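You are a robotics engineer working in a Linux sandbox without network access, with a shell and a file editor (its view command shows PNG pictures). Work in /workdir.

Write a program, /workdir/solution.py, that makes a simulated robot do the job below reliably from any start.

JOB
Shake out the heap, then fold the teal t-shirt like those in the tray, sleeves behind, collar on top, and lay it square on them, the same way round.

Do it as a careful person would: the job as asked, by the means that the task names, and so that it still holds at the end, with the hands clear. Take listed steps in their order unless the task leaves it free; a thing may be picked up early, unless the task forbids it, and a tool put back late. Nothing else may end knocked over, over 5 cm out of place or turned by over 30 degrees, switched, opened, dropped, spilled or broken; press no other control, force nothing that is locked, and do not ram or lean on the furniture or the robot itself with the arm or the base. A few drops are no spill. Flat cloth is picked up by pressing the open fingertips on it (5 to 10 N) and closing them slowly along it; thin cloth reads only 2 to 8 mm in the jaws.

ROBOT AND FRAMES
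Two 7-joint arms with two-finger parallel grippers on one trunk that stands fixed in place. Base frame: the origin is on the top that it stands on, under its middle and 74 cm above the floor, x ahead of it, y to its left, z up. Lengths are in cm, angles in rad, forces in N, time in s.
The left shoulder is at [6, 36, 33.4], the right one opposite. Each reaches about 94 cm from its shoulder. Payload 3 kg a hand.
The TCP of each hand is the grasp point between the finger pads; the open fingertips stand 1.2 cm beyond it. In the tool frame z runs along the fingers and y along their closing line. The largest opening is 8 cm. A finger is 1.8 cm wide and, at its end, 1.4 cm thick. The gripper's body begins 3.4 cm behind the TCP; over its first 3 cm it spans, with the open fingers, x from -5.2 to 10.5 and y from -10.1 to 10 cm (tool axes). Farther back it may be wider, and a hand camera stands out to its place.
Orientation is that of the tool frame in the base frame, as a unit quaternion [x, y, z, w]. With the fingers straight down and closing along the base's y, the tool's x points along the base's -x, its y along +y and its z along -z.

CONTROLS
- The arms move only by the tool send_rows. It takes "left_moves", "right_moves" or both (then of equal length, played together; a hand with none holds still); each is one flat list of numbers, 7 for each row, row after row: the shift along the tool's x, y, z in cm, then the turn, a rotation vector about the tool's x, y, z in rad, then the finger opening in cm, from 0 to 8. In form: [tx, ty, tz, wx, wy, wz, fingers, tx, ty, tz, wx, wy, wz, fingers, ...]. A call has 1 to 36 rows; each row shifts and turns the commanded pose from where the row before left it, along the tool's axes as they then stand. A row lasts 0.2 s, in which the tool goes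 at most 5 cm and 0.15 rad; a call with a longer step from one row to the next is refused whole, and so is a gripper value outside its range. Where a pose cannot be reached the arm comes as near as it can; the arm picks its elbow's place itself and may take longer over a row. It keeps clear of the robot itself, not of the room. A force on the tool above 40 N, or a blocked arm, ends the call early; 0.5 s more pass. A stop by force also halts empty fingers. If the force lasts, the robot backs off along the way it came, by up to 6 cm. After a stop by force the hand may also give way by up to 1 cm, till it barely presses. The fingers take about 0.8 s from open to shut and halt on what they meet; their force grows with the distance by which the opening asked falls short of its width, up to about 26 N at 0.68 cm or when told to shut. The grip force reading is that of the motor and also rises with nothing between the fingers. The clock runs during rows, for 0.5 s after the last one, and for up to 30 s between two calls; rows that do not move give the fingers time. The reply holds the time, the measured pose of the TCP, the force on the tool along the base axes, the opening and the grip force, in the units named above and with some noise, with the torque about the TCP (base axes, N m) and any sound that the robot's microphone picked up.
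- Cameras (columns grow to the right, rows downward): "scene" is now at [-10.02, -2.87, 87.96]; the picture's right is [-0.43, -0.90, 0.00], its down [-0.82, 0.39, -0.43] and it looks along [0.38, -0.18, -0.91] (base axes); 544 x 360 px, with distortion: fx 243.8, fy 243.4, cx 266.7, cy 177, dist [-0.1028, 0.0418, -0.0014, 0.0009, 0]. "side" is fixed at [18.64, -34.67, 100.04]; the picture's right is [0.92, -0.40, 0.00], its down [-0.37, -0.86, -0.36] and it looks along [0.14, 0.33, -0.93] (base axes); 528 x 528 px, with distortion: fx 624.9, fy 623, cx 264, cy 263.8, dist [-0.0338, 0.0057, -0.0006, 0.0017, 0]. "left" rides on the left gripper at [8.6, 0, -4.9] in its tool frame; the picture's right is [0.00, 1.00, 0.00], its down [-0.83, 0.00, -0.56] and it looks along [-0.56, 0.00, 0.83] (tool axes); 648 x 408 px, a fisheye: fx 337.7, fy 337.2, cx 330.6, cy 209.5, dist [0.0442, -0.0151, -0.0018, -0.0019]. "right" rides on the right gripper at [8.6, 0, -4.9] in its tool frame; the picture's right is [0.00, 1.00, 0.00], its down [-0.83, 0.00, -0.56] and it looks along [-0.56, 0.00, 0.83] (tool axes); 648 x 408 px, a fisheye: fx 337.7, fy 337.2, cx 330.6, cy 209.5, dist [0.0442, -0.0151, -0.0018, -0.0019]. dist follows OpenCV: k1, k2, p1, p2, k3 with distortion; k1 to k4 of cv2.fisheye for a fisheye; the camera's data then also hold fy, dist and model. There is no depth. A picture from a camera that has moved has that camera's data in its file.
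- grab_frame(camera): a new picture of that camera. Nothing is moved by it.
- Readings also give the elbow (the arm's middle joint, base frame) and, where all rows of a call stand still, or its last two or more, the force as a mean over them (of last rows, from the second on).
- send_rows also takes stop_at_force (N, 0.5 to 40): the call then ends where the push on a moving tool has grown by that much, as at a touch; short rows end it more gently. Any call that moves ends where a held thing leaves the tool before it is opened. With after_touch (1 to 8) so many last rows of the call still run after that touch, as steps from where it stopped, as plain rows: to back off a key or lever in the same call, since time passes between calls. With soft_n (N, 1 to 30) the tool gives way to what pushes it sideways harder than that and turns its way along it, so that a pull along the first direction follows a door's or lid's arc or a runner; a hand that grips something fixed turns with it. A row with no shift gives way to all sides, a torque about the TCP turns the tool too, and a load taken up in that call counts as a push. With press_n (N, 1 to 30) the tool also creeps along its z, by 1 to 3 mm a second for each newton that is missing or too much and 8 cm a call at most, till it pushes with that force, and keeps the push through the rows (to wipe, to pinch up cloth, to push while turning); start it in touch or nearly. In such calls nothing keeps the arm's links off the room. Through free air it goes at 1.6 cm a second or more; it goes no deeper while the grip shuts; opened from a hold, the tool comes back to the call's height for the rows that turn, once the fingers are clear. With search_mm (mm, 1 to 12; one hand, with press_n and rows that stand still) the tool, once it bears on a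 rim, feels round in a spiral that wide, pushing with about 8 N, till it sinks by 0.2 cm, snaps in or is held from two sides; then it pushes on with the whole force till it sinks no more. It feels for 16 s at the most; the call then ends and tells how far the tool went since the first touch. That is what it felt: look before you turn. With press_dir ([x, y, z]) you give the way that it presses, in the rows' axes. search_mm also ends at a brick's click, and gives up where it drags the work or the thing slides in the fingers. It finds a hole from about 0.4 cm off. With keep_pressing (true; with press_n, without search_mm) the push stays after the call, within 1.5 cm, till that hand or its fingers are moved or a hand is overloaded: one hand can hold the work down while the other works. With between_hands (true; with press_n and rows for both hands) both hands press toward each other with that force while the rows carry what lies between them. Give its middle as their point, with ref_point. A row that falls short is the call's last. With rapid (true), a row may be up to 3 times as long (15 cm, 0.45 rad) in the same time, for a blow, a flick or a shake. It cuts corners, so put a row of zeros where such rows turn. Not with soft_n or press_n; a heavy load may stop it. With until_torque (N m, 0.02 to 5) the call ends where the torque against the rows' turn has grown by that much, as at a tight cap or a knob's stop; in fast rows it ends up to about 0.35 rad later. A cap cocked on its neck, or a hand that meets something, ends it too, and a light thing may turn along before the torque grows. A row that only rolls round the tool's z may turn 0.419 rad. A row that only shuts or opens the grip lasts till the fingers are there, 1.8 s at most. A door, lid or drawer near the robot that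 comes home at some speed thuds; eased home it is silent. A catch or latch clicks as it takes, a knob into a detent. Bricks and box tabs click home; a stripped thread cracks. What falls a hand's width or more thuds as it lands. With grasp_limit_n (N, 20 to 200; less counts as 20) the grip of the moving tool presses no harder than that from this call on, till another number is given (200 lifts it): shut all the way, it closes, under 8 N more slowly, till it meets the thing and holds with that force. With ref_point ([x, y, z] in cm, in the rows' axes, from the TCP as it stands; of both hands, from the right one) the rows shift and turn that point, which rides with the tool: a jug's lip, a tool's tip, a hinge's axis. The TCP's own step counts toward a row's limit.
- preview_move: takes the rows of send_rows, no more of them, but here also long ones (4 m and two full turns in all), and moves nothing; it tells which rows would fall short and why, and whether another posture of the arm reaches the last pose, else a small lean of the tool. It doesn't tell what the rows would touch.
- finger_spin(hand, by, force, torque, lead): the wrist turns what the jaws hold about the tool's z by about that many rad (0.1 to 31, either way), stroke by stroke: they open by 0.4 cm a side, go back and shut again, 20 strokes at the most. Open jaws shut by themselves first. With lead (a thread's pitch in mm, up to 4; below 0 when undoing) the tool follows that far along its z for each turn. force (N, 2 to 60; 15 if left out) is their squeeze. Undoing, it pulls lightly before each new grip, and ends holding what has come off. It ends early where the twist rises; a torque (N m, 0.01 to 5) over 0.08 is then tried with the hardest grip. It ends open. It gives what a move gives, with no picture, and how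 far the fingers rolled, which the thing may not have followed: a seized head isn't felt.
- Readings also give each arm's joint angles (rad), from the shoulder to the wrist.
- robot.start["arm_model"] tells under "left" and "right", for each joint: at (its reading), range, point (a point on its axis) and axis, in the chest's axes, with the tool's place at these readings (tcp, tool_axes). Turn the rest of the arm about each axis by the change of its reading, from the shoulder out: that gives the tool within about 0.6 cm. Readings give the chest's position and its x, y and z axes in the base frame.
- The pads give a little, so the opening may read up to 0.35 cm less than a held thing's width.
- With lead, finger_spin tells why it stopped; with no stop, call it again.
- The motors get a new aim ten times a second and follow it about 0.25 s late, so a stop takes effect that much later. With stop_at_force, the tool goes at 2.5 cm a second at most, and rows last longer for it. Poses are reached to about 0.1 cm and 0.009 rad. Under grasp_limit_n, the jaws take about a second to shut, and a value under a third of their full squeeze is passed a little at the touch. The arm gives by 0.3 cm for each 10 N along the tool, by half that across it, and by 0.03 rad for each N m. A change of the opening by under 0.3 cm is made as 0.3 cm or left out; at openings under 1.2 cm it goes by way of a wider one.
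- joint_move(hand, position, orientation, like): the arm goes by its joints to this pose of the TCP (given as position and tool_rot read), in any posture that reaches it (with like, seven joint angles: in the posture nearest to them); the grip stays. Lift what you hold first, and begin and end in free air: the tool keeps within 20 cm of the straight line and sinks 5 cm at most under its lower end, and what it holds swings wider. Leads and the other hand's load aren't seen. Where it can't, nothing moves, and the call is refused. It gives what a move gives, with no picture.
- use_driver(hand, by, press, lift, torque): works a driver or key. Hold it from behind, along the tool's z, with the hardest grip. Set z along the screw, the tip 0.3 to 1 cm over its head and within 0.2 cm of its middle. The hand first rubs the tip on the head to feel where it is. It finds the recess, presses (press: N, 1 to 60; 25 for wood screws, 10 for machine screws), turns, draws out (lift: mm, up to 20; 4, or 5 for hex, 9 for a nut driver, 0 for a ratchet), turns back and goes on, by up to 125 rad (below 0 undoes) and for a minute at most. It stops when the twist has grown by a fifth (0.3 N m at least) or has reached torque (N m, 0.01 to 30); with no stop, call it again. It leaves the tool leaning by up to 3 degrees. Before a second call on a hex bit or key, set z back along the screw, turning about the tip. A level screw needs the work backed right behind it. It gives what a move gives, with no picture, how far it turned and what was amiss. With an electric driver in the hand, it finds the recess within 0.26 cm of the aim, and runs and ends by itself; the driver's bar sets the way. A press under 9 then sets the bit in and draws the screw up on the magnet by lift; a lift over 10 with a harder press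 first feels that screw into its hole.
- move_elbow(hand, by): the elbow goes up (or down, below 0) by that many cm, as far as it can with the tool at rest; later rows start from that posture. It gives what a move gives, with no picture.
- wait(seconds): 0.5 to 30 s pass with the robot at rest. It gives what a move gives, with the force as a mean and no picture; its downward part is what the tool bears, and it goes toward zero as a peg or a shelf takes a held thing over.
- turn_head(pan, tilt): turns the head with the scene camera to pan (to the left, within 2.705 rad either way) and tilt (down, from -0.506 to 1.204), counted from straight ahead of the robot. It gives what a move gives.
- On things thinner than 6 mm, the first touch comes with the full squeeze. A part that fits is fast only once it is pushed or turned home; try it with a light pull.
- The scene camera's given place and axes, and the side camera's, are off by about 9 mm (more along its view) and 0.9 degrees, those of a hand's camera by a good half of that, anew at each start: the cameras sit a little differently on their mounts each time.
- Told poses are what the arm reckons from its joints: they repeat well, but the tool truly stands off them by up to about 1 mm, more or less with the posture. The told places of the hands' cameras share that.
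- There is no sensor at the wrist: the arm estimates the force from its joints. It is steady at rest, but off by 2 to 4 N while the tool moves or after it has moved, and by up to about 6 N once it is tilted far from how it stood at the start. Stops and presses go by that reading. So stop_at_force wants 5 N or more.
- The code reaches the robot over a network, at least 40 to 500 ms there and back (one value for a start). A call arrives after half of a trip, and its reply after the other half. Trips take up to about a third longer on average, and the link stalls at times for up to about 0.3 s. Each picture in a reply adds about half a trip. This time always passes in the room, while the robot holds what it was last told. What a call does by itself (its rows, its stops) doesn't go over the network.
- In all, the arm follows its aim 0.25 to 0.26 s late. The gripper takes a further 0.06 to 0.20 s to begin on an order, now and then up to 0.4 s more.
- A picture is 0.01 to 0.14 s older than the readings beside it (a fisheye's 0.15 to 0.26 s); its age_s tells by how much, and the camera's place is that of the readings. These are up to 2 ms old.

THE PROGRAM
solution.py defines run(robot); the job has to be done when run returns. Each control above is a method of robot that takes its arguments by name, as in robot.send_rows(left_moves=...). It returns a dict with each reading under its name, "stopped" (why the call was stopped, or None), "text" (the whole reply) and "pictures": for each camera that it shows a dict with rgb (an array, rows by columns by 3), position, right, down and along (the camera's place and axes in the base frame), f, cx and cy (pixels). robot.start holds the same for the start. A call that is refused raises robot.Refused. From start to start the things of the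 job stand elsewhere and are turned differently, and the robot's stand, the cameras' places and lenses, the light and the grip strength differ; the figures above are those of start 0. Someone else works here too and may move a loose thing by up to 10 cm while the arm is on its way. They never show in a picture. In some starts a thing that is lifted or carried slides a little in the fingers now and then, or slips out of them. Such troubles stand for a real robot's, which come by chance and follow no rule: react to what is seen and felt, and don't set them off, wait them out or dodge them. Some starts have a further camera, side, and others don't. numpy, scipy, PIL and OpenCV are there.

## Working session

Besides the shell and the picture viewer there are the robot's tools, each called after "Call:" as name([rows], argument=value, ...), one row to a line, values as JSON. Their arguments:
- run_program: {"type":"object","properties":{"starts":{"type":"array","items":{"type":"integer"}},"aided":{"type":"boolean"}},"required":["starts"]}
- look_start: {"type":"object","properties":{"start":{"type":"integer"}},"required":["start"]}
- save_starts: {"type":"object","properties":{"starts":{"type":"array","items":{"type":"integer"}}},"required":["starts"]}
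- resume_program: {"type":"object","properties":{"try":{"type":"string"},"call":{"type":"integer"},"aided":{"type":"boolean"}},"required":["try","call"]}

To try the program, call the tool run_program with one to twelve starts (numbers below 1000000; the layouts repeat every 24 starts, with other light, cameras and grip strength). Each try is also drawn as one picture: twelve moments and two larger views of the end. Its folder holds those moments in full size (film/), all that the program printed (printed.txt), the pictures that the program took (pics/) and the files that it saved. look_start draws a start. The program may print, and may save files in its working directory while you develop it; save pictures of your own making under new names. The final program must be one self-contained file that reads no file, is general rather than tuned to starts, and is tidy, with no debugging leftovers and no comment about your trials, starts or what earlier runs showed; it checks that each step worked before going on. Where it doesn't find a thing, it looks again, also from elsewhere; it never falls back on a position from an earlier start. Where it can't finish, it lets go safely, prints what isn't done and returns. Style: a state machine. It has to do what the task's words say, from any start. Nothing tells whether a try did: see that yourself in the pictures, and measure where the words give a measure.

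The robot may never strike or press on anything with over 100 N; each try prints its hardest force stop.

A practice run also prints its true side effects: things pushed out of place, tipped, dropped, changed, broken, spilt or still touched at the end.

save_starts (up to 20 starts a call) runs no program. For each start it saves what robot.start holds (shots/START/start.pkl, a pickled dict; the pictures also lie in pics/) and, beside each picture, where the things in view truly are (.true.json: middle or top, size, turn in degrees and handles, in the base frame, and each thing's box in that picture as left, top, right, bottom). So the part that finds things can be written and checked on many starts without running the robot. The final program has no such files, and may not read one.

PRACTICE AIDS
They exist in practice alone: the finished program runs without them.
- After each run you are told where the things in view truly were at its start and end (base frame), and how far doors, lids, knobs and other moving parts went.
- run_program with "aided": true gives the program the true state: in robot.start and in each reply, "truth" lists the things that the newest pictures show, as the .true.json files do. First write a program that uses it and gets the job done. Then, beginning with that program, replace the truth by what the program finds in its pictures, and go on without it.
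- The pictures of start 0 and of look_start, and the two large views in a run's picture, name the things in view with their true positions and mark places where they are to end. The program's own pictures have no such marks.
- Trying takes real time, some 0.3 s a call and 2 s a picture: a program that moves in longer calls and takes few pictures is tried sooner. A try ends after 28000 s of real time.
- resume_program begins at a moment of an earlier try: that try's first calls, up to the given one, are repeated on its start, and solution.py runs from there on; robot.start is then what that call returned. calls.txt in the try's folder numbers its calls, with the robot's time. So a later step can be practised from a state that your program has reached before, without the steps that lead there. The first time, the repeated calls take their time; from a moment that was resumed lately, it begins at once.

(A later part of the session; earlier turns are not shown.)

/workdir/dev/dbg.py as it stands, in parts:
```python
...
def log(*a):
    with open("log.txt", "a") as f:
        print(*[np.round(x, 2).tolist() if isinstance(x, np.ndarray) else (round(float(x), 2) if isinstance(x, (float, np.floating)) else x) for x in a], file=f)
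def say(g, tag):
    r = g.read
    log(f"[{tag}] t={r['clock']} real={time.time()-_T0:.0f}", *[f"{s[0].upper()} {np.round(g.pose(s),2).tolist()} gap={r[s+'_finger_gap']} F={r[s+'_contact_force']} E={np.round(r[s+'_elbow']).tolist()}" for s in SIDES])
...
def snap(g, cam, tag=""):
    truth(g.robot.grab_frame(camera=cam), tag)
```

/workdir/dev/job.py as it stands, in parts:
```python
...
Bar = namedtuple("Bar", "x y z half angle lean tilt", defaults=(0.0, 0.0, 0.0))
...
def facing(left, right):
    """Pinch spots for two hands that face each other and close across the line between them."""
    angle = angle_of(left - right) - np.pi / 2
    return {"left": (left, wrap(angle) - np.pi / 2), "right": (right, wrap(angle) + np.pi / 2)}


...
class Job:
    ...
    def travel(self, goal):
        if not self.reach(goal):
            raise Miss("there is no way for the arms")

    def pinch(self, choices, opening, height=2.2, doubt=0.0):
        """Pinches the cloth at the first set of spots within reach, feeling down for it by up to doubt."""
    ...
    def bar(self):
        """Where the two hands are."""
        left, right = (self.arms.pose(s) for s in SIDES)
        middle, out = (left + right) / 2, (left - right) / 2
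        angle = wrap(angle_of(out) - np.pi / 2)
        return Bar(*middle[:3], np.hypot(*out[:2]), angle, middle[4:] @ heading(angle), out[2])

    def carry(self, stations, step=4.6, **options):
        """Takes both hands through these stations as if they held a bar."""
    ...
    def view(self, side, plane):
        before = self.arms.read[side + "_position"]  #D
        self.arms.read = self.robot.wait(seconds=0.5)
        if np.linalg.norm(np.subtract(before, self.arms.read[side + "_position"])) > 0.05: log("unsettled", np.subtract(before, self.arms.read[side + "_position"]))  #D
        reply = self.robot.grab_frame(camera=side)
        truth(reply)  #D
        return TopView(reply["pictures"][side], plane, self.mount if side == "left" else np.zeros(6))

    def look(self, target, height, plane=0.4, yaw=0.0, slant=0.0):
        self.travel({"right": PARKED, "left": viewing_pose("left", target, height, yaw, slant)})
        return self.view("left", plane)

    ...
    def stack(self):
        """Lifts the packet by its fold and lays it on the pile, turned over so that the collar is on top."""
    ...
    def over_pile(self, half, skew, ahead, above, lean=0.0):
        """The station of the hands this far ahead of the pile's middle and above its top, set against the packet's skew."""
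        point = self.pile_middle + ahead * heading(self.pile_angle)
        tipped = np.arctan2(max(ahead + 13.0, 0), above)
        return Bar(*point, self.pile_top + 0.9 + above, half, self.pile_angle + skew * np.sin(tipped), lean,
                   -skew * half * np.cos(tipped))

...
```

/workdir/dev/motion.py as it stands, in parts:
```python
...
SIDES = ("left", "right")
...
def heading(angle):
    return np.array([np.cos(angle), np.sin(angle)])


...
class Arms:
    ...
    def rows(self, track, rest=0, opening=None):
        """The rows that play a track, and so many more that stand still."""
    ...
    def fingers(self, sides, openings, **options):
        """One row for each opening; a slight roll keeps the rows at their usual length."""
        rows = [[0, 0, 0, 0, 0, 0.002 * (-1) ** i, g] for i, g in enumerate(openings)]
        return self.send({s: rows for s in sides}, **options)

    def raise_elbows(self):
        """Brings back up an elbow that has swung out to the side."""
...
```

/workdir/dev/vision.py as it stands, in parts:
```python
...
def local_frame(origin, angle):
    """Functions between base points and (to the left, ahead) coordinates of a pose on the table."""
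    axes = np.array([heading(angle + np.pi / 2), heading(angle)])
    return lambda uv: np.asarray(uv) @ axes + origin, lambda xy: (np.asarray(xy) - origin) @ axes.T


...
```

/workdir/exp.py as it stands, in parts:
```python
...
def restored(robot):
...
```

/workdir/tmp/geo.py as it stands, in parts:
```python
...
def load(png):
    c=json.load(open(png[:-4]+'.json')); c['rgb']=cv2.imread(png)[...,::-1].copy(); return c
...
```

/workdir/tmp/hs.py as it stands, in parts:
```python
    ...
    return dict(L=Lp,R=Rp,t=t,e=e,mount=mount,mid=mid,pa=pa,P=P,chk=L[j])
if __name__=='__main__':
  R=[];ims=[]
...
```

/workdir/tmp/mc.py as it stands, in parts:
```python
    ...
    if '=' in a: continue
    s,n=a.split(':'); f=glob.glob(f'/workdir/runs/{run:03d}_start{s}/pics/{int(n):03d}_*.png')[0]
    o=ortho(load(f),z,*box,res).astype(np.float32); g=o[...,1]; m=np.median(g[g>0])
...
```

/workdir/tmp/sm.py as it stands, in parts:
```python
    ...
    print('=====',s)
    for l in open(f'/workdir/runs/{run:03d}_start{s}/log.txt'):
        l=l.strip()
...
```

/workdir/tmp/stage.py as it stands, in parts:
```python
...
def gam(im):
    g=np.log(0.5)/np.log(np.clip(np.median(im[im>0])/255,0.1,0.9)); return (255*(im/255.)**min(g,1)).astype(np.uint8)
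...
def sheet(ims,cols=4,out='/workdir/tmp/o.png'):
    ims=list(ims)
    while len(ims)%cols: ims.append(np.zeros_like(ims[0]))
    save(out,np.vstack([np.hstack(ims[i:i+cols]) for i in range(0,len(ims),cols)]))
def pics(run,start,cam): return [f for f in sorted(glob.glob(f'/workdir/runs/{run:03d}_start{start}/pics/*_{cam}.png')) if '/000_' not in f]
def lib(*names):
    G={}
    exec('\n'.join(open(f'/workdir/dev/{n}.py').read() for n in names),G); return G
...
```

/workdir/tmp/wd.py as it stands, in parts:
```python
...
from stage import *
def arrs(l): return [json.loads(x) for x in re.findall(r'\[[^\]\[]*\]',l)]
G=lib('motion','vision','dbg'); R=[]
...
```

View /workdir/tmp/o.png

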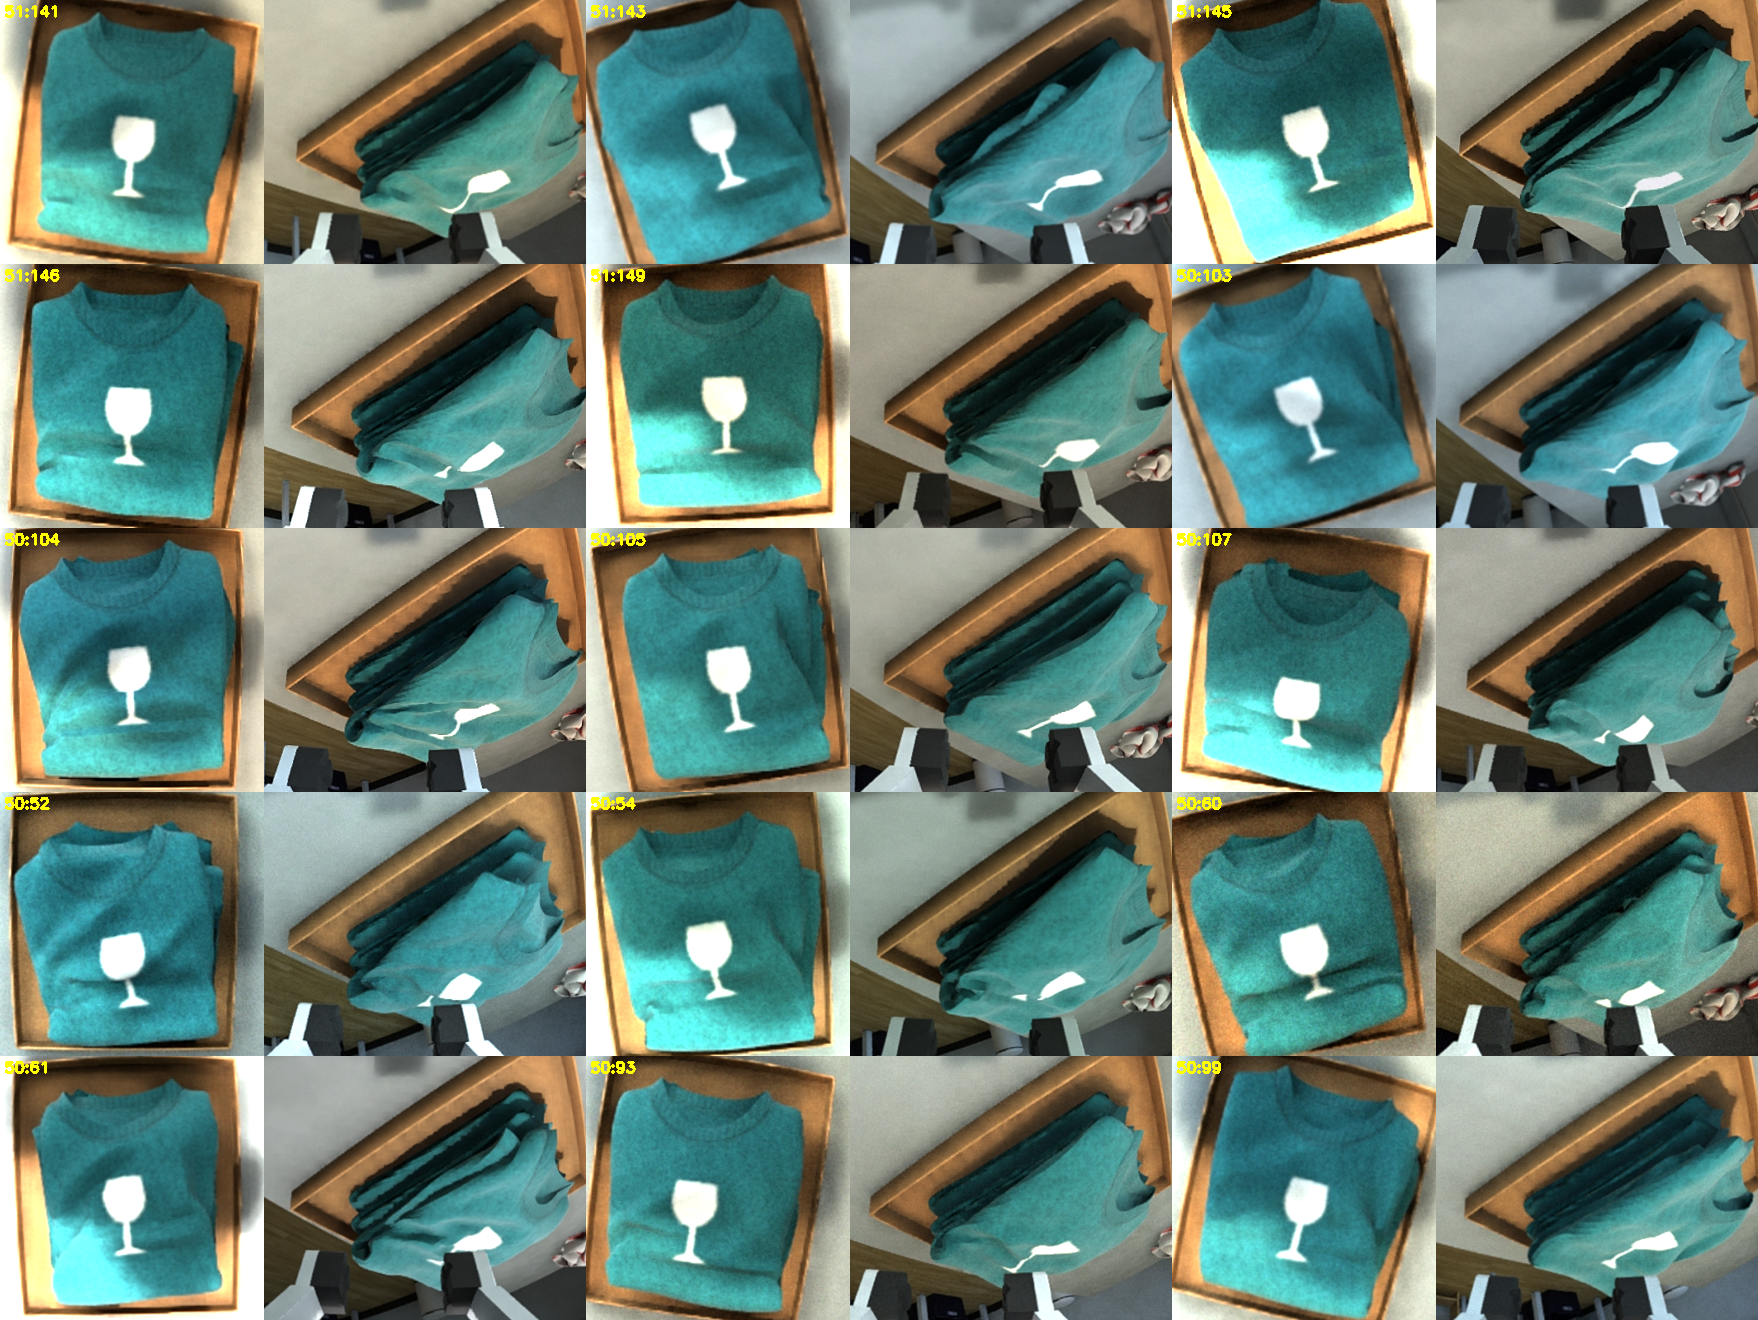

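```bash
cd /workdir && cat > tmp/th.py <<'E'
import sys,ast,re
for a in sys.argv[1:]:
    run,s=a.split(':'); st=''; out={}
    for l in open(f'/workdir/runs/{int(run):03d}_start{s}/log.txt'):
        if l.startswith('[STATE'): st=l.split(']')[0][7:]
        if 'FORCED' in l: break
        if 'TRUTH' in l and st in('fold_right','fold_hem','stack','check'):
            t=ast.literal_eval(l[l.index('{'):]); 
            if st=='stack' and st in out: continue
            out[st]=(t['top_z'],t['centre'][2],t.get('lies_open'))
    print(a,out)
E
python3 tmp/th.py 51:141 51:143 51:145 51:146 51:149 50:103 50:104 50:105 50:107 50:52 50:54 50:60 50:61 50:93 50:99; python3 - <<'E'
import json,glob
f=sorted(glob.glob('/workdir/shots/3/pics/*scene.true.json'))[0]
print(open(f).read()[:2500])
E
```

```text
51:141 {'fold_right': (2.7, 0.5, 0.73), 'fold_hem': (2.6, 0.7, 0.51), 'stack': (4.0, 1.2, 0.27), 'check': (8.1, 5.9, 0.28)}
51:143 {'fold_right': (2.6, 0.5, 0.75), 'fold_hem': (2.6, 0.7, 0.54), 'stack': (4.8, 1.3, 0.27), 'check': (8.4, 5.8, 0.31)}
51:145 {'fold_right': (2.5, 0.5, 0.76), 'fold_hem': (2.7, 0.7, 0.51), 'stack': (4.0, 1.3, 0.26), 'check': (8.0, 5.9, 0.28)}
51:146 {'fold_right': (3.2, 0.5, 0.74), 'fold_hem': (2.9, 0.8, 0.51), 'stack': (4.1, 1.3, 0.26), 'check': (8.1, 5.8, 0.28)}
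51:149 {'fold_right': (2.4, 0.5, 0.78), 'fold_hem': (2.8, 0.7, 0.53), 'stack': (4.2, 1.2, 0.27), 'check': (8.3, 5.9, 0.29)}
50:103 {'fold_right': (2.6, 0.5, 0.75), 'fold_hem': (3.1, 0.7, 0.51), 'stack': (4.8, 1.3, 0.28), 'check': (8.1, 5.9, 0.28)}
50:104 {'fold_right': (2.5, 0.5, 0.75), 'fold_hem': (2.6, 0.7, 0.53), 'stack': (4.0, 1.2, 0.27), 'check': (8.2, 5.9, 0.28)}
50:105 {'fold_right': (2.0, 0.5, 0.74), 'fold_hem': (2.7, 0.7, 0.5), 'stack': (3.7, 1.3, 0.26), 'check': (8.4, 6.0, 0.27)}
50:107 {'fold_right': (2.6, 0.5, 0.75), 'fold_hem': (3.2, 0.7, 0.53), 'stack': (3.9, 1.2, 0.27), 'check': (8.5, 6.0, 0.27)}
50:52 {'fold_right': (2.2, 0.5, 0.74), 'fold_hem': (3.2, 0.7, 0.52), 'stack': (4.0, 1.3, 0.27), 'check': (8.4, 6.0, 0.26)}
50:54 {'fold_right': (2.6, 0.5, 0.76), 'fold_hem': (2.8, 0.7, 0.5), 'stack': (4.1, 1.3, 0.26), 'check': (8.3, 5.9, 0.29)}
50:60 {'fold_right': (3.1, 0.5, 0.74), 'fold_hem': (3.1, 0.8, 0.51), 'stack': (5.5, 1.3, 0.26), 'check': (8.4, 6.0, 0.26)}
50:61 {'fold_right': (2.3, 0.5, 0.74), 'fold_hem': (3.7, 0.8, 0.48), 'stack': (3.9, 1.4, 0.24), 'check': (8.8, 6.1, 0.24)}
50:93 {'fold_right': (3.4, 0.5, 0.75), 'fold_hem': (2.9, 0.8, 0.53), 'stack': (4.7, 1.4, 0.26), 'check': (8.6, 6.1, 0.26)}
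50:99 {'fold_right': (2.6, 0.5, 0.75), 'fold_hem': (2.9, 0.7, 0.51), 'stack': (4.3, 1.3, 0.27), 'check': (8.2, 5.9, 0.28)}
{"time_s": 0.0, "things": [{"name": "teal t-shirt", "centre": [23.1, -18.0, 3.2], "corners": [[32.4, -24.4, 0.4], [20.0, -5.6, 0.8], [13.9, -12.2, 0.2], [28.7, -28.8, 0.3]], "top_z": 11.1, "own_corners": [[31.0, -18.6, 0.1], [23.7, -18.4, 0.1], [19.6, -7.5, 0.1], [27.4, -26.4, 0.1]], "lies_open": 0.2, "neck": [15.1, -14.6, 0.5], "box": [248, 168, 301, 223]}]}
```

```bash
cd /workdir && cat exp.py; ls ex; grep -n "STATE stack\|STATE check\|measure\|^pile\|pinched\|stacked\|over\]" runs/051_start146/log.txt | cut -c1-330 | tail -16; awk '$0 ~ /./' runs/051_start146/calls.txt | sed -n '140,192p' | cut -c1-120
```

```text
"""exp.py RUN START file : builds solution.py with the survey's results of that try and the experiment's run()."""
import sys,re,json
run,start,f=int(sys.argv[1]),sys.argv[2],sys.argv[3]
L=open(f'runs/{run:03d}_start{start}/log.txt').read().split('\n')
def arrs(l): return [json.loads(x) for x in re.findall(r'\[[^\]]*\]',l)]
c=arrs([l for l in L if l.startswith('calibrate')][0]); p=[l for l in L if l.startswith('pile')][-1]
lane=float([l for l in L if l.startswith('lane')][0].split()[1]); edge=float([l for l in L if l.startswith('inspect')][0].split()[-1])
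ang=float(p.split(']')[1].split()[0])
src=''.join(open(f'dev/{n}.py').read() for n in('motion','vision','job','dbg'))
src+=f'''
def restored(robot):
    if 'left_position' not in robot.start: robot.start = robot.wait(seconds=0.5)
    job = Job(robot)
    job.mount = np.array({c[0]} + [a / 57.3 for a in {c[1]}]); job.pile_top = {c[2][2]}
    job.pile_middle = np.array({arrs(p)[0]}); job.pile_angle = np.radians({ang}); job.pile_size = {arrs(p)[1]}
    job.lane, job.edge = {lane}, {edge}
    job.pile_print = job.pile_middle + {arrs(p)[2]}
    if 'left_position' not in robot.start: robot.start = robot.wait(seconds=0.5)
    job.arms.opening = {{s: 0.0 if g < 1 else g for s, g in job.arms.opening.items()}}
    return job
'''+open(f).read()
open('solution.py','w').write(src)
a1.py
b1.py
b2.py
b3.py
c1.py
c2.py
d1.py
d2.py
d3.py
e1.py
e2.py
e3.py
e4.py
e5.py
h1.py
h2.py
p1.py
44:[pinched] t=145.7 real=829 L [41.89, 5.67, 1.49, -1.65, 0.01, 0.0] gap=0.48 F=[1.6, -0.6, 5.2] E=[23.0, 22.0, 58.0] R [39.76, -21.99, 1.51, 1.49, 0.01, 0.0] gap=0.38 F=[1.2, 0.3, 4.9] E=[23.0, -29.0, 60.0]
53:[pinched] t=176.2 real=950 L [53.71, 14.96, 1.47, 0.0, 0.01, -0.0] gap=0.29 F=[-0.7, -2.3, 6.4] E=[28.0, 27.0, 56.0] R [24.64, 6.01, 1.51, 0.0, -0.01, -0.01] gap=0.42 F=[-1.2, -2.2, 5.5] E=[15.0, -17.0, 58.0]
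58:[pinched] t=204.5 real=1065 L [24.09, -22.44, 1.47, -0.03, 0.01, 0.0] gap=0.38 F=[1.2, 0.9, 4.8] E=[14.0, 10.0, 52.0] R [54.22, -31.24, 1.49, -0.03, 0.0, 0.01] gap=0.38 F=[-0.9, -1.9, 6.4] E=[28.0, -34.0, 57.0]
61:measure [22.0, -8.88] 0.0 width 17.63 length 43.87 out 0.58
62:[pinched] t=236.2 real=1225 L [24.17, -2.24, 1.84, -1.58, 0.01, -0.35] gap=0.7 F=[1.2, -0.4, 5.3] E=[25.0, 22.0, 56.0] R [24.16, -15.93, 1.77, 1.58, 0.0, -0.15] gap=0.77 F=[0.5, -1.7, 5.8] E=[18.0, -26.0, 62.0]
64:[STATE stack] t=246.6 real=1319 L [60.93, -1.82, 15.2, -1.57, -0.3, -0.15] gap=3.49 F=[0.2, 1.0, -2.0] E=[28.0, 22.0, 53.0] R [61.05, -15.64, 15.5, 1.58, -0.29, 0.15] gap=3.52 F=[0.3, -1.0, 1.0] E=[30.0, -41.0, 55.0]
66:pile [47.2, 35.36] -4.61 [17.78, 21.91] 375.8 [2.82, -0.31]
69:measure [44.92, -8.41] -0.03 width 18.61 length 22.27 out 0.23
70:[pinched] t=270.6 real=1417 L [47.1, -1.32, 2.11, -1.59, 0.01, -0.15] gap=0.83 F=[0.5, -0.6, 5.5] E=[26.0, 22.0, 55.0] R [46.9, -15.59, 2.17, 1.56, 0.01, 0.15] gap=0.86 F=[1.2, 0.2, 5.7] E=[26.0, -30.0, 59.0]
76:[over] t=286.6 real=1561 L [32.21, 43.88, 30.77, -1.65, -0.35, -0.14] gap=0.77 F=[-0.7, -0.9, -2.3] E=[-5.0, 36.0, 64.0] R [30.95, 29.43, 29.75, 1.49, -0.3, 0.15] gap=0.8 F=[0.1, -0.8, -0.8] E=[20.0, -18.0, 57.0]
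79:[stacked] t=292.6 real=1615 L [55.58, 41.95, 7.99, -1.71, -0.01, -0.15] gap=0.77 F=[-1.3, -2.1, -1.3] E=[24.0, 37.0, 60.0] R [53.68, 27.48, 7.97, 1.44, -0.01, 0.15] gap=0.8 F=[-1.8, -0.2, 1.6] E=[28.0, -13.0, 41.0]
80:[STATE check] t=295.7 real=1634 L [56.99, 41.85, 17.02, -1.71, 0.0, -0.15] gap=3.49 F=[0.0, -1.6, -0.7] E=[19.0, 37.0, 63.0] R [55.08, 27.42, 16.59, 1.43, 0.05, 0.14] gap=3.49 F=[0.7, -1.5, 0.2] E=[27.0, -14.0, 45.0]
87:[pinched] t=324.9 real=1710 L [54.13, 34.88, 6.48, -1.65, -0.01, -0.0] gap=0.42 F=[-2.2, -2.1, 5.8] E=[24.0, 32.0, 60.0] R [40.99, -75.99, 27.96, 0.2, -0.0, -0.0] gap=3.49 F=[1.6, -0.7, 0.5] E=[12.0, -42.0, 65.0]
100:[pinched] t=372.7 real=1958 L [44.1, 16.03, 10.07, -1.57, 0.0, 0.0] gap=0.42 F=[0.0, 0.4, -0.6] E=[18.0, 31.0, 63.0] R [44.2, -3.37, 1.51, 1.58, -0.0, 0.0] gap=0.29 F=[1.1, -1.2, 3.5] E=[24.0, -22.0, 57.0]
111:[pinched] t=404.4 real=2072 L [52.52, -0.49, 1.47, -0.18, 0.0, 0.01] gap=0.48 F=[0.2, 1.2, 5.0] E=[26.0, 20.0, 53.0] R [41.04, -75.98, 28.04, 0.2, 0.0, 0.0] gap=3.46 F=[0.5, -0.3, 1.0] E=[12.0, -42.0, 65.0]
121:[pinched] t=446.9 real=2272 L [44.07, 16.05, 10.03, -1.57, 0.0, -0.0] gap=0.48 F=[0.6, 0.1, -0.4] E=[17.0, 31.0, 63.0] R [40.12, -21.97, 1.69, 1.46, 0.0, -0.0] gap=0.67 F=[2.1, -1.5, 4.9] E=[23.0, -29.0, 60.0]
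140 285.4 s send_rows
141 286.6 s move_elbow
142 287.8 s wait
143 288.0 s grab_frame
144 292.6 s send_rows
145 293.8 s send_rows
146 295.7 s send_rows
147 299.3 s joint_move
148 303.3 s joint_move
149 304.5 s wait
150 304.7 s grab_frame
151 307.0 s joint_move
152 308.2 s wait
153 308.4 s grab_frame
154 312.4 s joint_move
155 312.5 s grab_frame
156 317.9 s joint_move
157 318.1 s preview_move
158 319.6 s send_rows
159 324.9 s send_rows
160 325.8 s send_rows
161 327.7 s send_rows
162 329.0 s send_rows
163 332.1 s send_rows
164 334.9 s send_rows
165 338.9 s send_rows
166 341.7 s joint_move
167 342.9 s wait
168 343.1 s grab_frame
169 344.3 s joint_move
170 345.5 s wait
171 345.7 s grab_frame
172 348.9 s joint_move
173 350.2 s send_rows
174 353.1 s send_rows
175 355.9 s send_rows
176 360.0 s send_rows
177 362.6 s joint_move
178 363.8 s wait
179 363.9 s grab_frame
180 366.0 s joint_move
181 366.2 s preview_move
182 367.7 s send_rows
183 372.7 s send_rows
184 373.7 s send_rows
185 377.0 s send_rows
186 379.5 s send_rows
187 381.6 s send_rows
188 384.7 s send_rows
189 386.2 s send_rows
190 387.5 s send_rows
191 390.6 s joint_move
192 394.0 s joint_move
```

```bash
cd /workdir && sed -n '118,140p' runs/051_start146/calls.txt; cat ex/h2.py ex/e5.py | head -80
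```

```text
118 245.1 s send_rows
119 246.6 s send_rows
120 249.6 s joint_move
121 252.2 s joint_move
122 253.3 s wait
123 253.5 s grab_frame
124 256.1 s joint_move
125 257.3 s wait
126 257.5 s grab_frame
127 260.9 s joint_move
128 263.4 s joint_move
129 263.6 s preview_move
130 265.3 s send_rows
131 270.6 s send_rows
132 271.5 s send_rows
133 275.2 s send_rows
134 276.4 s wait
135 276.6 s grab_frame
136 277.9 s wait
137 278.1 s grab_frame
138 280.9 s send_rows
139 282.8 s send_rows
140 285.4 s send_rows
def run(robot):
    job = restored(robot); A = job.arms
    job.inspect()
    for top in (29.0, 32.0, 27.0):
        slack = np.clip(CUFF_HIGH[1] - np.mean([job.sleeve_tip(s)[1] for s in (1, -1)]), 0, 14)
        job.pinch([facing(job.hem_corner(1), job.hem_corner(-1))], 3.5)
        x, y, _, angle, half, _ = job.bar()
        ahead, line = top - 3.5 - slack, job.shirt.middle[1]
        track = [(x + ahead, top), (job.near + 11.0, 12.0), (job.near + 4.0, 3.0), (job.near + 2.0, 2.8)]
        job.carry([(x + 0.5 * ahead, y, 12.0, angle, half, 0)] + [(x, line, z, 0, half, 0) for x, z in track[:1]], 3.5, rest=1)
        snap(A, "left", f"top {top}")
        job.carry([(x, line, z, 0, half, 0) for x, z in track[1:]], 3.5, rest=1)
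        job.release(SIDES, 3.5)
        log("next", top, job.inspect().__name__)
        if top == 27.0: break
        job.take_sleeves(); job.lay_out(); job.inspect()
def run(robot):
    job = restored(robot); A = job.arms
    P = {s: A.pose(s) for s in SIDES}
    def show(tag):
        r = A.read; log(tag, r["clock"], r["stopped"], *[f"| z={r[s+'_position'][2]} gap={r[s+'_finger_gap']} F={r[s+'_contact_force']} T={r[s+'_torque']} g={r[s+'_finger_force']}" for s in SIDES])
    def back():
        A.fingers(SIDES, [4.0] * 4); A.move({s: [P[s]] for s in SIDES}, rest=2)
    show("start")
    for k in range(6):
        A.fingers(SIDES, [4.0] * 2, press_n=5); show("press2")
    log(A.read["text"])
    back()
    A.fingers(SIDES, [4.0] * 14, press_n=5); show("press14"); log(A.read["text"])
    back()
    A.fingers(SIDES, [4.0] * 14, press_n=3); show("press14 3N")
    back()
    A.fingers(["left"], [4.0] * 14, press_n=5); show("left only")
    back()
    A.send({s: [[0, 0, 0, 0, 0, 0, 4.0]] * 14 for s in SIDES}, press_n=5); show("no roll")
    back()
    for z in (1.8, 1.6, 1.4, 1.3, 1.2, 1.1, 1.0, 0.9):
        A.move({"left": [np.array([*P["left"][:2], z, *P["left"][3:]])]}, rest=3); show(f"plain {z}")
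    back()
```

```bash
cd /workdir && cat > ex/s0.py <<'E'
def stereo(job):
    for along in (-4.0, 4.0):
        job.look(job.pile_middle + along * heading(job.pile_angle), 29.0, job.pile_top + 2, job.pile_angle + 1.5)
    pb = local_frame(job.pile_middle, job.pile_angle)[0]
    job.travel({"left": np.array([*pb([-20, 0]), 13, job.pile_angle + 1.5, *(heading(job.pile_angle + 1.5) * 0.55)])}); job.view("left", 5)

def trial(robot, origin, angle, width, opening=5.0, inset=2.0, last=((2.7, 5.0, -0.1), (7.5, 3.2, 0.0)), release=3.5, away=((8.8, 4.4), (8.8, 12.0)), look=False):
    job = restored(robot); self = job
    if look:
        for along in (-4.0, 4.0):
            job.look(np.array(origin) + (11 + along) * heading(angle), 25.0, 2, angle - 1.5)
    to_base = local_frame(np.array(origin), angle)[0]
    half = width / 2 - 2.0
    self.pinch([facing(to_base([half, inset]), to_base([-half, inset]))], opening, 3.0, 0.8)
    self.carry([Bar(*to_base([0, v]), z, half, angle) for v, z in ((3, 8), (9, 18), (14, 25), (14, 31))], 3.5, rest=4)
    say(self.arms, "lifted")
    skew = self.skew()
    for station in np.linspace(self.bar(), self.over_pile(half, skew, -15.7, 25.5, -0.3), 4)[1:]:
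        self.carry([station], 3.5)
        self.arms.raise_elbows()
    self.view("left", 5)
    track = (-15.0, 21.5, -0.3), (-10.3, 17.5, -0.3), (-3.2, 10.5, -0.2), *last
    self.carry([self.over_pile(half, skew, *point) for point in track], 2.5, rest=1)
    say(self.arms, "stacked"); snap(self.arms, "left"); snap(self.arms, "right")
    self.arms.fingers(SIDES, [release] * 3)
    snap(self.arms, "left")
    self.carry([self.over_pile(half, skew, *p) for p in away], 2.0)
    stereo(job)
E
cat ex/s0.py > ex/s1.py; cat >> ex/s1.py <<'E'
def run(robot):
    trial(robot, [44.92, -8.41], -0.02, 18.61, look=True)
E
python3 exp.py 51 146 ex/s1.py
```

```text
(no output)
```

Call:
resume_program(try="051_start146", call=126, aided=true)

```text
start 146: the program crashed; ended at 318 s after 37 calls; force stops 0; side effects: none; picture: runs/052_start146/film.png
truly, at the start (base frame, cm): teal t-shirt middle [33.4, -32.6, 3.2], its own corners (two of the hem, then the upper outer ends) [[40.8, -35.4, 0.1], [33.8, -33.2, 0.1], [32.8, -21.6, 0.1], [35.3, -41.9, 0.1]], the middle of its top edge [26.6, -27.2, 0.5], 21% lying open
truly, at the end (base frame, cm): teal t-shirt middle [48.3, 35.3, 6.0], its own corners (two of the hem, then the upper outer ends) [[39.0, 31.5, 5.5], [42.3, 42.7, 6.8], [46.1, 30.5, 6.7], [45.4, 39.4, 6.2]], the middle of its top edge [36.8, 36.2, 4.7], 27% lying open; folded teal t-shirt middle [47.0, 35.5, 3.5], turned 85.0 degrees; folded teal t-shirt middle [46.0, 35.7, 1.4], turned 82.0 degrees; t-shirt tray middle [46.4, 35.1, 1.2], turned 84.0 degrees
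Traceback (most recent call last):
  File "solution.py", line 1178, in run
    trial(robot, [44.92, -8.41], -0.02, 18.61, look=True)
    ~~~~~^^^^^^^^^^^^^^^^^^^^^^^^^^^^^^^^^^^^^^^^^^^^^^^^
  File "solution.py", line 1176, in trial
    stereo(job)
    ~~~~~~^^^^^
  File "solution.py", line 1153, in stereo
    job.travel({"left": np.array([*pb([-20, 0]), 13, job.pile_angle + 1.5, *(heading(job.pile_angle + 1.5) * 0.55)])}); job.view("left", 5)
    ~~~~~~~~~~^^^^^^^^^^^^^^^^^^^^^^^^^^^^^^^^^^^^^^^^^^^^^^^^^^^^^^^^^^^^^^^^^^^^^^^^^^^^^^^^^^^^^^^^^^^^^^^^^^^^^^^^
  File "solution.py", line 542, in travel
    raise Miss("there is no way for the arms")
<run_path>.Miss: there is no way for the arms
```

```bash
cd /workdir/tmp && ls ../runs/052_start146/pics | grep png | tr '\n' ' ' && cat > st.py <<'E'
import sys,re,json
from stage import *
from scipy import ndimage
G=lib('motion','vision'); G['log']=lambda *a:None
def arrs(l): return [json.loads(x) for x in re.findall(r'\[[^\]\[]*\]',l)]
def info(run,s):
    L=open(f'/workdir/runs/{run:03d}_start{s}/log.txt').read().split('\n')
    c=arrs([l for l in L if l.startswith('calibrate')][0]); mount=np.array(c[0]+[a/57.3 for a in c[1]])
    p=[l for l in L if l.startswith('pile')][-1]
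    return mount,np.array(arrs(p)[0]),np.radians(float(p.split(']')[1].split()[0]))
def depth(fa,fb,mount,mid,ang,z0,z1,k=12):
    U,V=np.meshgrid(np.arange(13,-13,-1/k),np.arange(15,-15,-1/k)); XY=G['local_frame'](mid,ang)[0](np.stack([U,V],-1))
    cams=[load(fa),load(fb)]; zs=np.arange(z0,z1,0.1); cost=[]; ims=[]
    hp=[]
    for c in cams:
        g=np.log(c['rgb'].astype(np.float32)[...,1:].sum(-1)+8); hp.append(cv2.GaussianBlur(g,(0,0),0.9)-cv2.GaussianBlur(g,(0,0),5))
    B=lambda x:cv2.GaussianBlur(x,(0,0),7)
    for z in zs:
        P=[G['project'](c,np.dstack([XY,np.full_like(U,z)]),mount).astype(np.float32) for c in cams]
        a,b=[cv2.remap(h,p[...,0],p[...,1],cv2.INTER_LINEAR) for h,p in zip(hp,P)]
        a,b=np.clip(a,-.04,.04),np.clip(b,-.04,.04)
        cost.append(B(a*b)/np.sqrt(B(a*a)*B(b*b)+1e-12))
    cost=np.array(cost); Z=zs[np.argmax(cost,0)]; Z=ndimage.median_filter(Z,9)
    p=G['project'](cams[0],np.dstack([XY,Z]),mount).astype(np.float32); im=cv2.remap(cams[0]['rgb'],p[...,0],p[...,1],cv2.INTER_LINEAR).astype(np.float32)
    teal=(im[...,1]>1.15*im[...,0])
    im=np.clip((im/np.median(im[teal][:,1]))**1.4*135,0,255).astype(np.uint8)
    return Z,im,cost.max(0)
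def show(Z,im,base,tag,k=12):
    col=cv2.applyColorMap(np.clip((Z-base)/4.5*255,0,255).astype(np.uint8),cv2.COLORMAP_TURBO)[...,::-1].copy()
    pr=np.full((Z.shape[0],130,3),255,np.uint8)
    for h in range(5): cv2.line(pr,(5+h*24,0),(5+h*24,Z.shape[0]),(200,200,200))
    for u,c in ((-5,(255,0,0)),(0,(0,150,0)),(5,(0,0,255))):
        z=Z[:,int((13-u)*k)]-base; cv2.polylines(pr,[np.column_stack([5+z*24,np.arange(len(z))]).astype(np.int32)],False,c)
    cv2.putText(im,tag,(4,16),0,.55,(255,255,0),2)
    return np.hstack([im,col,pr])
if __name__=='__main__':
    ims=[]
    for a in sys.argv[1:]:
        run,s,*src=a.split(':'); run=int(run); mount,mid,pa=info(int(src[0]) if src else run,s)
        P=pics(run,s,'left'); C=[load(f) for f in P]
        t=[f for f,c in zip(P,C) if abs(c['position'][2]-25)<.3 and c['position'][1]<15]
        if t:
            m=np.mean([np.array(load(f)['position']) for f in t],0); Z,im,_=depth(*t[-2:],mount,m[:2],np.pi,-0.5,5.5); ims.append(show(Z,im,0,a+' table'))
        t=[f for f,c in zip(P,C) if abs(c['position'][2]-29)<.3 and c['position'][1]>15]
        if t: Z,im,_=depth(*t[-2:],mount,mid,pa,3,9.5); ims.append(show(Z,im,4.55,a))
    sheet(ims,2)
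E
python3 st.py 52:146:51
```

```text
158_left.png 161_left.png 164_left.png 174_left.png 176_right.png 183_left.png 185_left.png 186_right.png 189_left.png 194_left.png 198_left.png 
```

View /workdir/tmp/o.png

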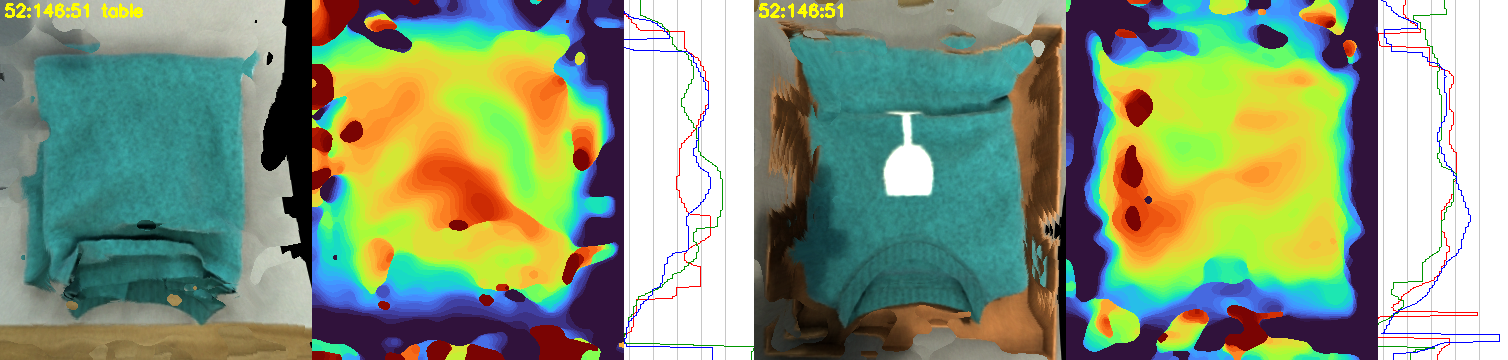

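```bash
cd /workdir/tmp && cat > hp.py <<'E'
import sys
from stage import *
run,s=int(sys.argv[1]),sys.argv[2]; ims=[]
for n in sys.argv[3:]:
    f=glob.glob(f'/workdir/runs/{run:03d}_start{s}/pics/{int(n):03d}_*.png')[0]
    im=gam(cv2.imread(f)[...,::-1].copy()); im=cv2.resize(im,None,fx=.85,fy=.85); cv2.putText(im,f.split('/')[-1],(4,16),0,.55,(255,255,0),2); ims.append(im)
sheet(ims,3)
E
python3 hp.py 52 146 174 176 183 185 186 189; ls ../runs/052_start146/film
```

```text
00_0s.png
01_18s.png
02_43s.png
03_65s.png
04_86s.png
05_104s.png
06_132s.png
07_162s.png
08_192s.png
09_228s.png
10_285s.png
11_318s.png
```

View /workdir/tmp/o.png

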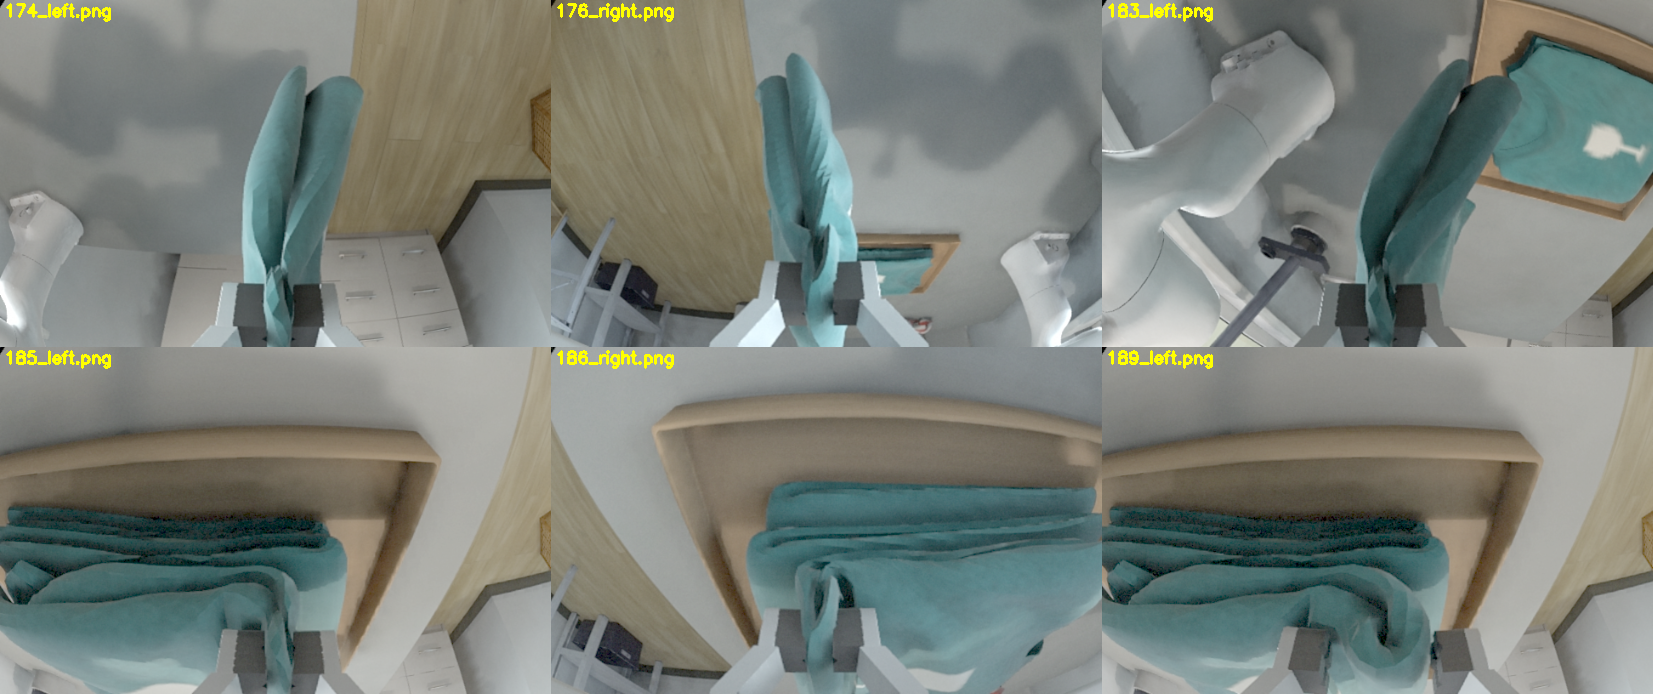

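```bash
cd /workdir && python3 - <<'E'
s=open('ex/s0.py').read()
i=s.index('    pb = local_frame'); j=s.index('\ndef trial')
s=s[:i]+s[j:]
open('ex/s0.py','w').write(s)
E
cat > ex/mk.sh <<'E'
#!/bin/bash
# mk.sh RUN START "args"
cd /workdir; cat ex/s0.py > ex/s1.py; printf 'def run(robot):\n    trial(robot, %s)\n' "$3" >> ex/s1.py; python3 exp.py $1 $2 ex/s1.py
E
chmod +x ex/mk.sh; ex/mk.sh 51 146 "[44.92, -8.41], -0.02, 18.61, last=((3.2, 6.2, -0.3), (9.0, 4.6, -0.4)), away=((10.3, 5.6, -0.3), (10.3, 12.0, -0.2))"
```

```text
(no output)
```

Call:
resume_program(try="051_start146", call=126, aided=true)

```text
start 146: the program ran to its end; ended at 310 s after 30 calls; force stops 0; side effects: none; picture: runs/053_start146/film.png
truly, at the start (base frame, cm): teal t-shirt middle [33.4, -32.6, 3.2], its own corners (two of the hem, then the upper outer ends) [[40.8, -35.4, 0.1], [33.8, -33.2, 0.1], [32.8, -21.6, 0.1], [35.3, -41.9, 0.1]], the middle of its top edge [26.6, -27.2, 0.5], 21% lying open
truly, at the end (base frame, cm): teal t-shirt middle [49.7, 35.3, 5.8], its own corners (two of the hem, then the upper outer ends) [[40.8, 31.9, 5.5], [41.8, 41.2, 5.9], [47.5, 30.6, 6.6], [46.5, 39.3, 5.3]], the middle of its top edge [37.5, 35.5, 4.7], 29% lying open; folded teal t-shirt middle [47.0, 35.5, 3.5], turned 85.0 degrees; folded teal t-shirt middle [46.0, 35.7, 1.4], turned 82.0 degrees; t-shirt tray middle [46.4, 35.1, 1.2], turned 84.0 degrees
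```

```bash
cd /workdir/tmp && cat > ev.py <<'E'
import sys,subprocess
from st import *
# ev.py SRC START RUNS... : hand pictures at release, the end from above, heights
src,s=int(sys.argv[1]),sys.argv[2]; mount,mid,pa=info(src,s); rows=[]
for run in map(int,sys.argv[3:]):
    P=pics(run,s,'left'); R=pics(run,s,'right')
    Z,im,_=depth(*P[-2:],mount,mid,pa,3,9.5)
    cv2.rectangle(im,(int((13-9.45)*12),int((15-11.45)*12)),(int((13+9.45)*12),int((15+11.45)*12)),(255,255,0),1)
    hand=[cv2.resize(gam(cv2.imread(f)[...,::-1].copy())[130:408,b:b+250],(324,360)) for f,b in ((P[-4],170),(R[-1],230),(P[-3],190))]
    rows.append(np.hstack(hand+[show(Z,im,4.55,str(run))]))
    L=open(f'/workdir/runs/{run:03d}_start{s}/log.txt').read().split('\n')
    for l in L:
        if l.startswith(('[stacked','[pinched','skew','SHORT')): print(run,re.sub(r'F=\[[^\]]*\]|real=\d+','',l)[:230])
    t=eval([l for l in L if 'TRUTH' in l][-1].split('TRUTH')[1]); f=G['local_frame'](mid,pa)[1]
    print('   neck',f(t['neck'][:2]).round(1),'centre',f(t['centre'][:2]).round(1),t['centre'][2],'top',t['top_z'],'hems',f(np.array(t['own_corners'])[:2,:2]).round(1).tolist())
sheet(rows,1)
E
python3 ev.py 51 146 52 53
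```

```text
52 [pinched] t=277.8  L [47.12, -1.34, 2.12, -1.59, 0.0, -0.15] gap=0.77  E=[26.0, 22.0, 55.0] R [46.86, -15.64, 2.34, 1.56, 0.01, 0.15] gap=0.9  E=[26.0, -30.0, 59.0]
52 skew [8.2, 9.21]
52 [stacked] t=300.0  L [55.45, 42.19, 8.08, -1.68, -0.0, -0.15] gap=0.74  E=[24.0, 37.0, 60.0] R [53.8, 27.56, 8.08, 1.46, -0.01, 0.15] gap=0.9  E=[28.0, -13.0, 41.0]
   neck [  0.  -10.4] centre [0.  1.1] 6.0 top 8.2 hems [[-4.5, -7.9], [6.9, -5.5]]
53 [pinched] t=270.4  L [47.17, -1.45, 2.18, -1.59, 0.0, -0.15] gap=0.8  E=[26.0, 22.0, 55.0] R [46.81, -15.6, 2.17, 1.56, 0.0, 0.15] gap=0.83  E=[26.0, -30.0, 58.0]
53 skew [8.06, 9.42]
53 [stacked] t=293.2  L [57.14, 41.99, 9.46, -1.7, -0.39, 0.05] gap=0.74  E=[28.0, 37.0, 58.0] R [55.16, 27.44, 9.17, 1.44, -0.16, 0.35] gap=0.8  E=[30.0, -15.0, 41.0]
   neck [-0.6 -9.7] centre [0.1 2.5] 5.8 top 8.2 hems [[-4.0, -6.1], [5.4, -5.9]]
```

View /workdir/tmp/o.png

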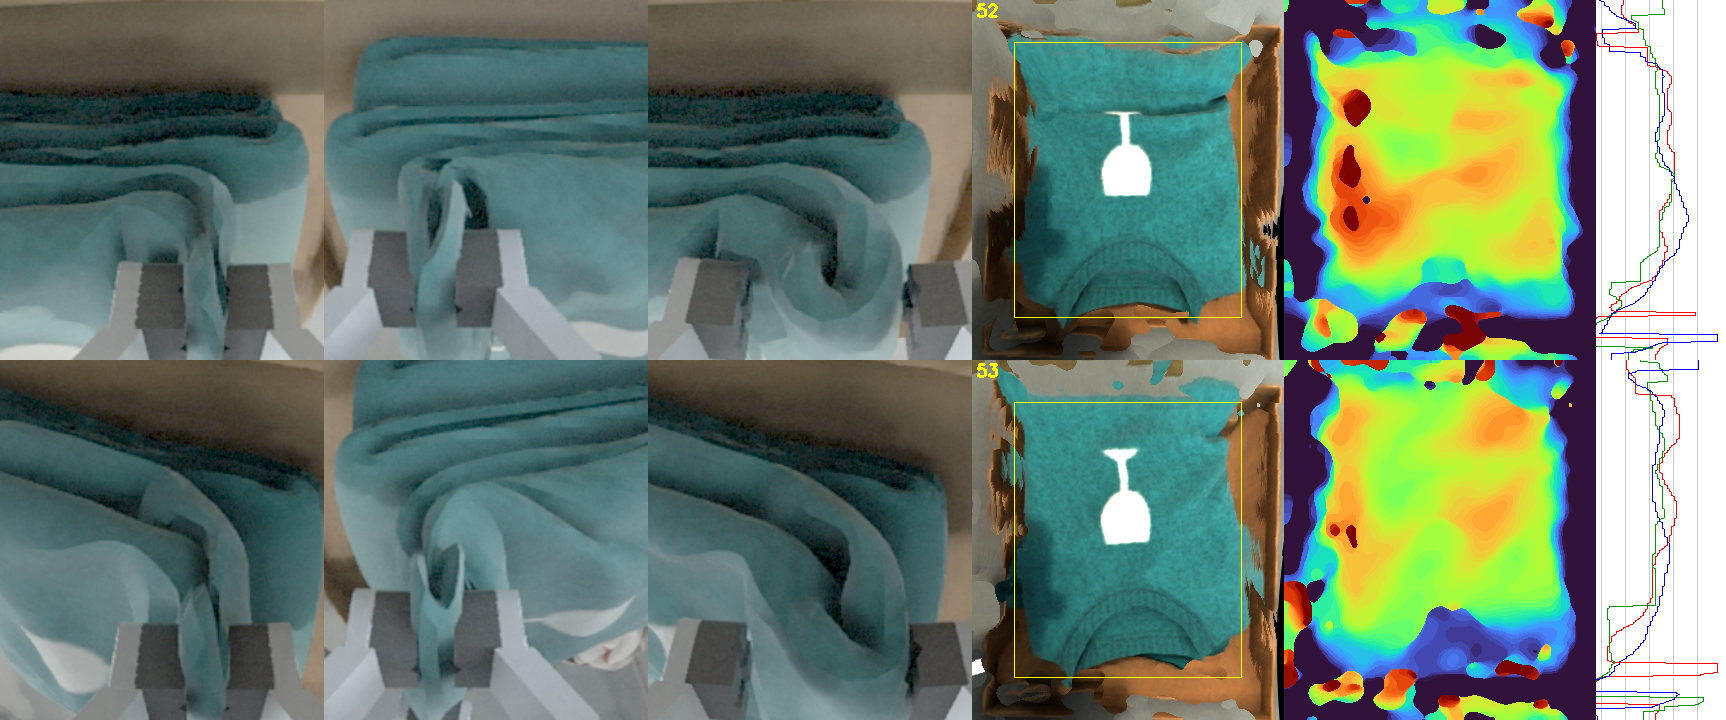

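```bash
cd /workdir && python3 - <<'E'
s=open('ex/s0.py').read()
s=s.replace("look=False):","look=False, shift=0.0):").replace("    to_base = local_frame(np.array(origin), angle)[0]\n","    to_base = local_frame(np.array(origin), angle)[0]\n    home = job.pile_middle; job.pile_middle = home + shift * heading(job.pile_angle)\n")
open('ex/s0.py','w').write(s)
E
ex/mk.sh 51 146 "[44.92, -8.41], -0.02, 18.61, opening=4.4, inset=1.2, last=((3.2, 6.2, -0.3), (9.0, 4.6, -0.4)), away=((10.3, 5.6, -0.3), (10.3, 12.0, -0.2)), shift=-0.8"
```

```text
(no output)
```

Call:
resume_program(try="051_start146", call=126, aided=true)

```text
start 146: the program ran to its end; ended at 310 s after 31 calls; force stops 0; side effects: none; picture: runs/054_start146/film.png
truly, at the start (base frame, cm): teal t-shirt middle [33.4, -32.6, 3.2], its own corners (two of the hem, then the upper outer ends) [[40.8, -35.4, 0.1], [33.8, -33.2, 0.1], [32.8, -21.6, 0.1], [35.3, -41.9, 0.1]], the middle of its top edge [26.6, -27.2, 0.5], 21% lying open
truly, at the end (base frame, cm): teal t-shirt middle [47.1, 35.4, 6.1], its own corners (two of the hem, then the upper outer ends) [[37.4, 29.6, 5.2], [39.7, 42.6, 5.1], [43.5, 31.2, 7.1], [43.4, 39.2, 6.1]], the middle of its top edge [35.2, 36.8, 4.2], 28% lying open; folded teal t-shirt middle [47.0, 35.5, 3.5], turned 85.0 degrees; folded teal t-shirt middle [46.0, 35.7, 1.4], turned 82.0 degrees; t-shirt tray middle [46.4, 35.1, 1.2], turned 84.0 degrees
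```

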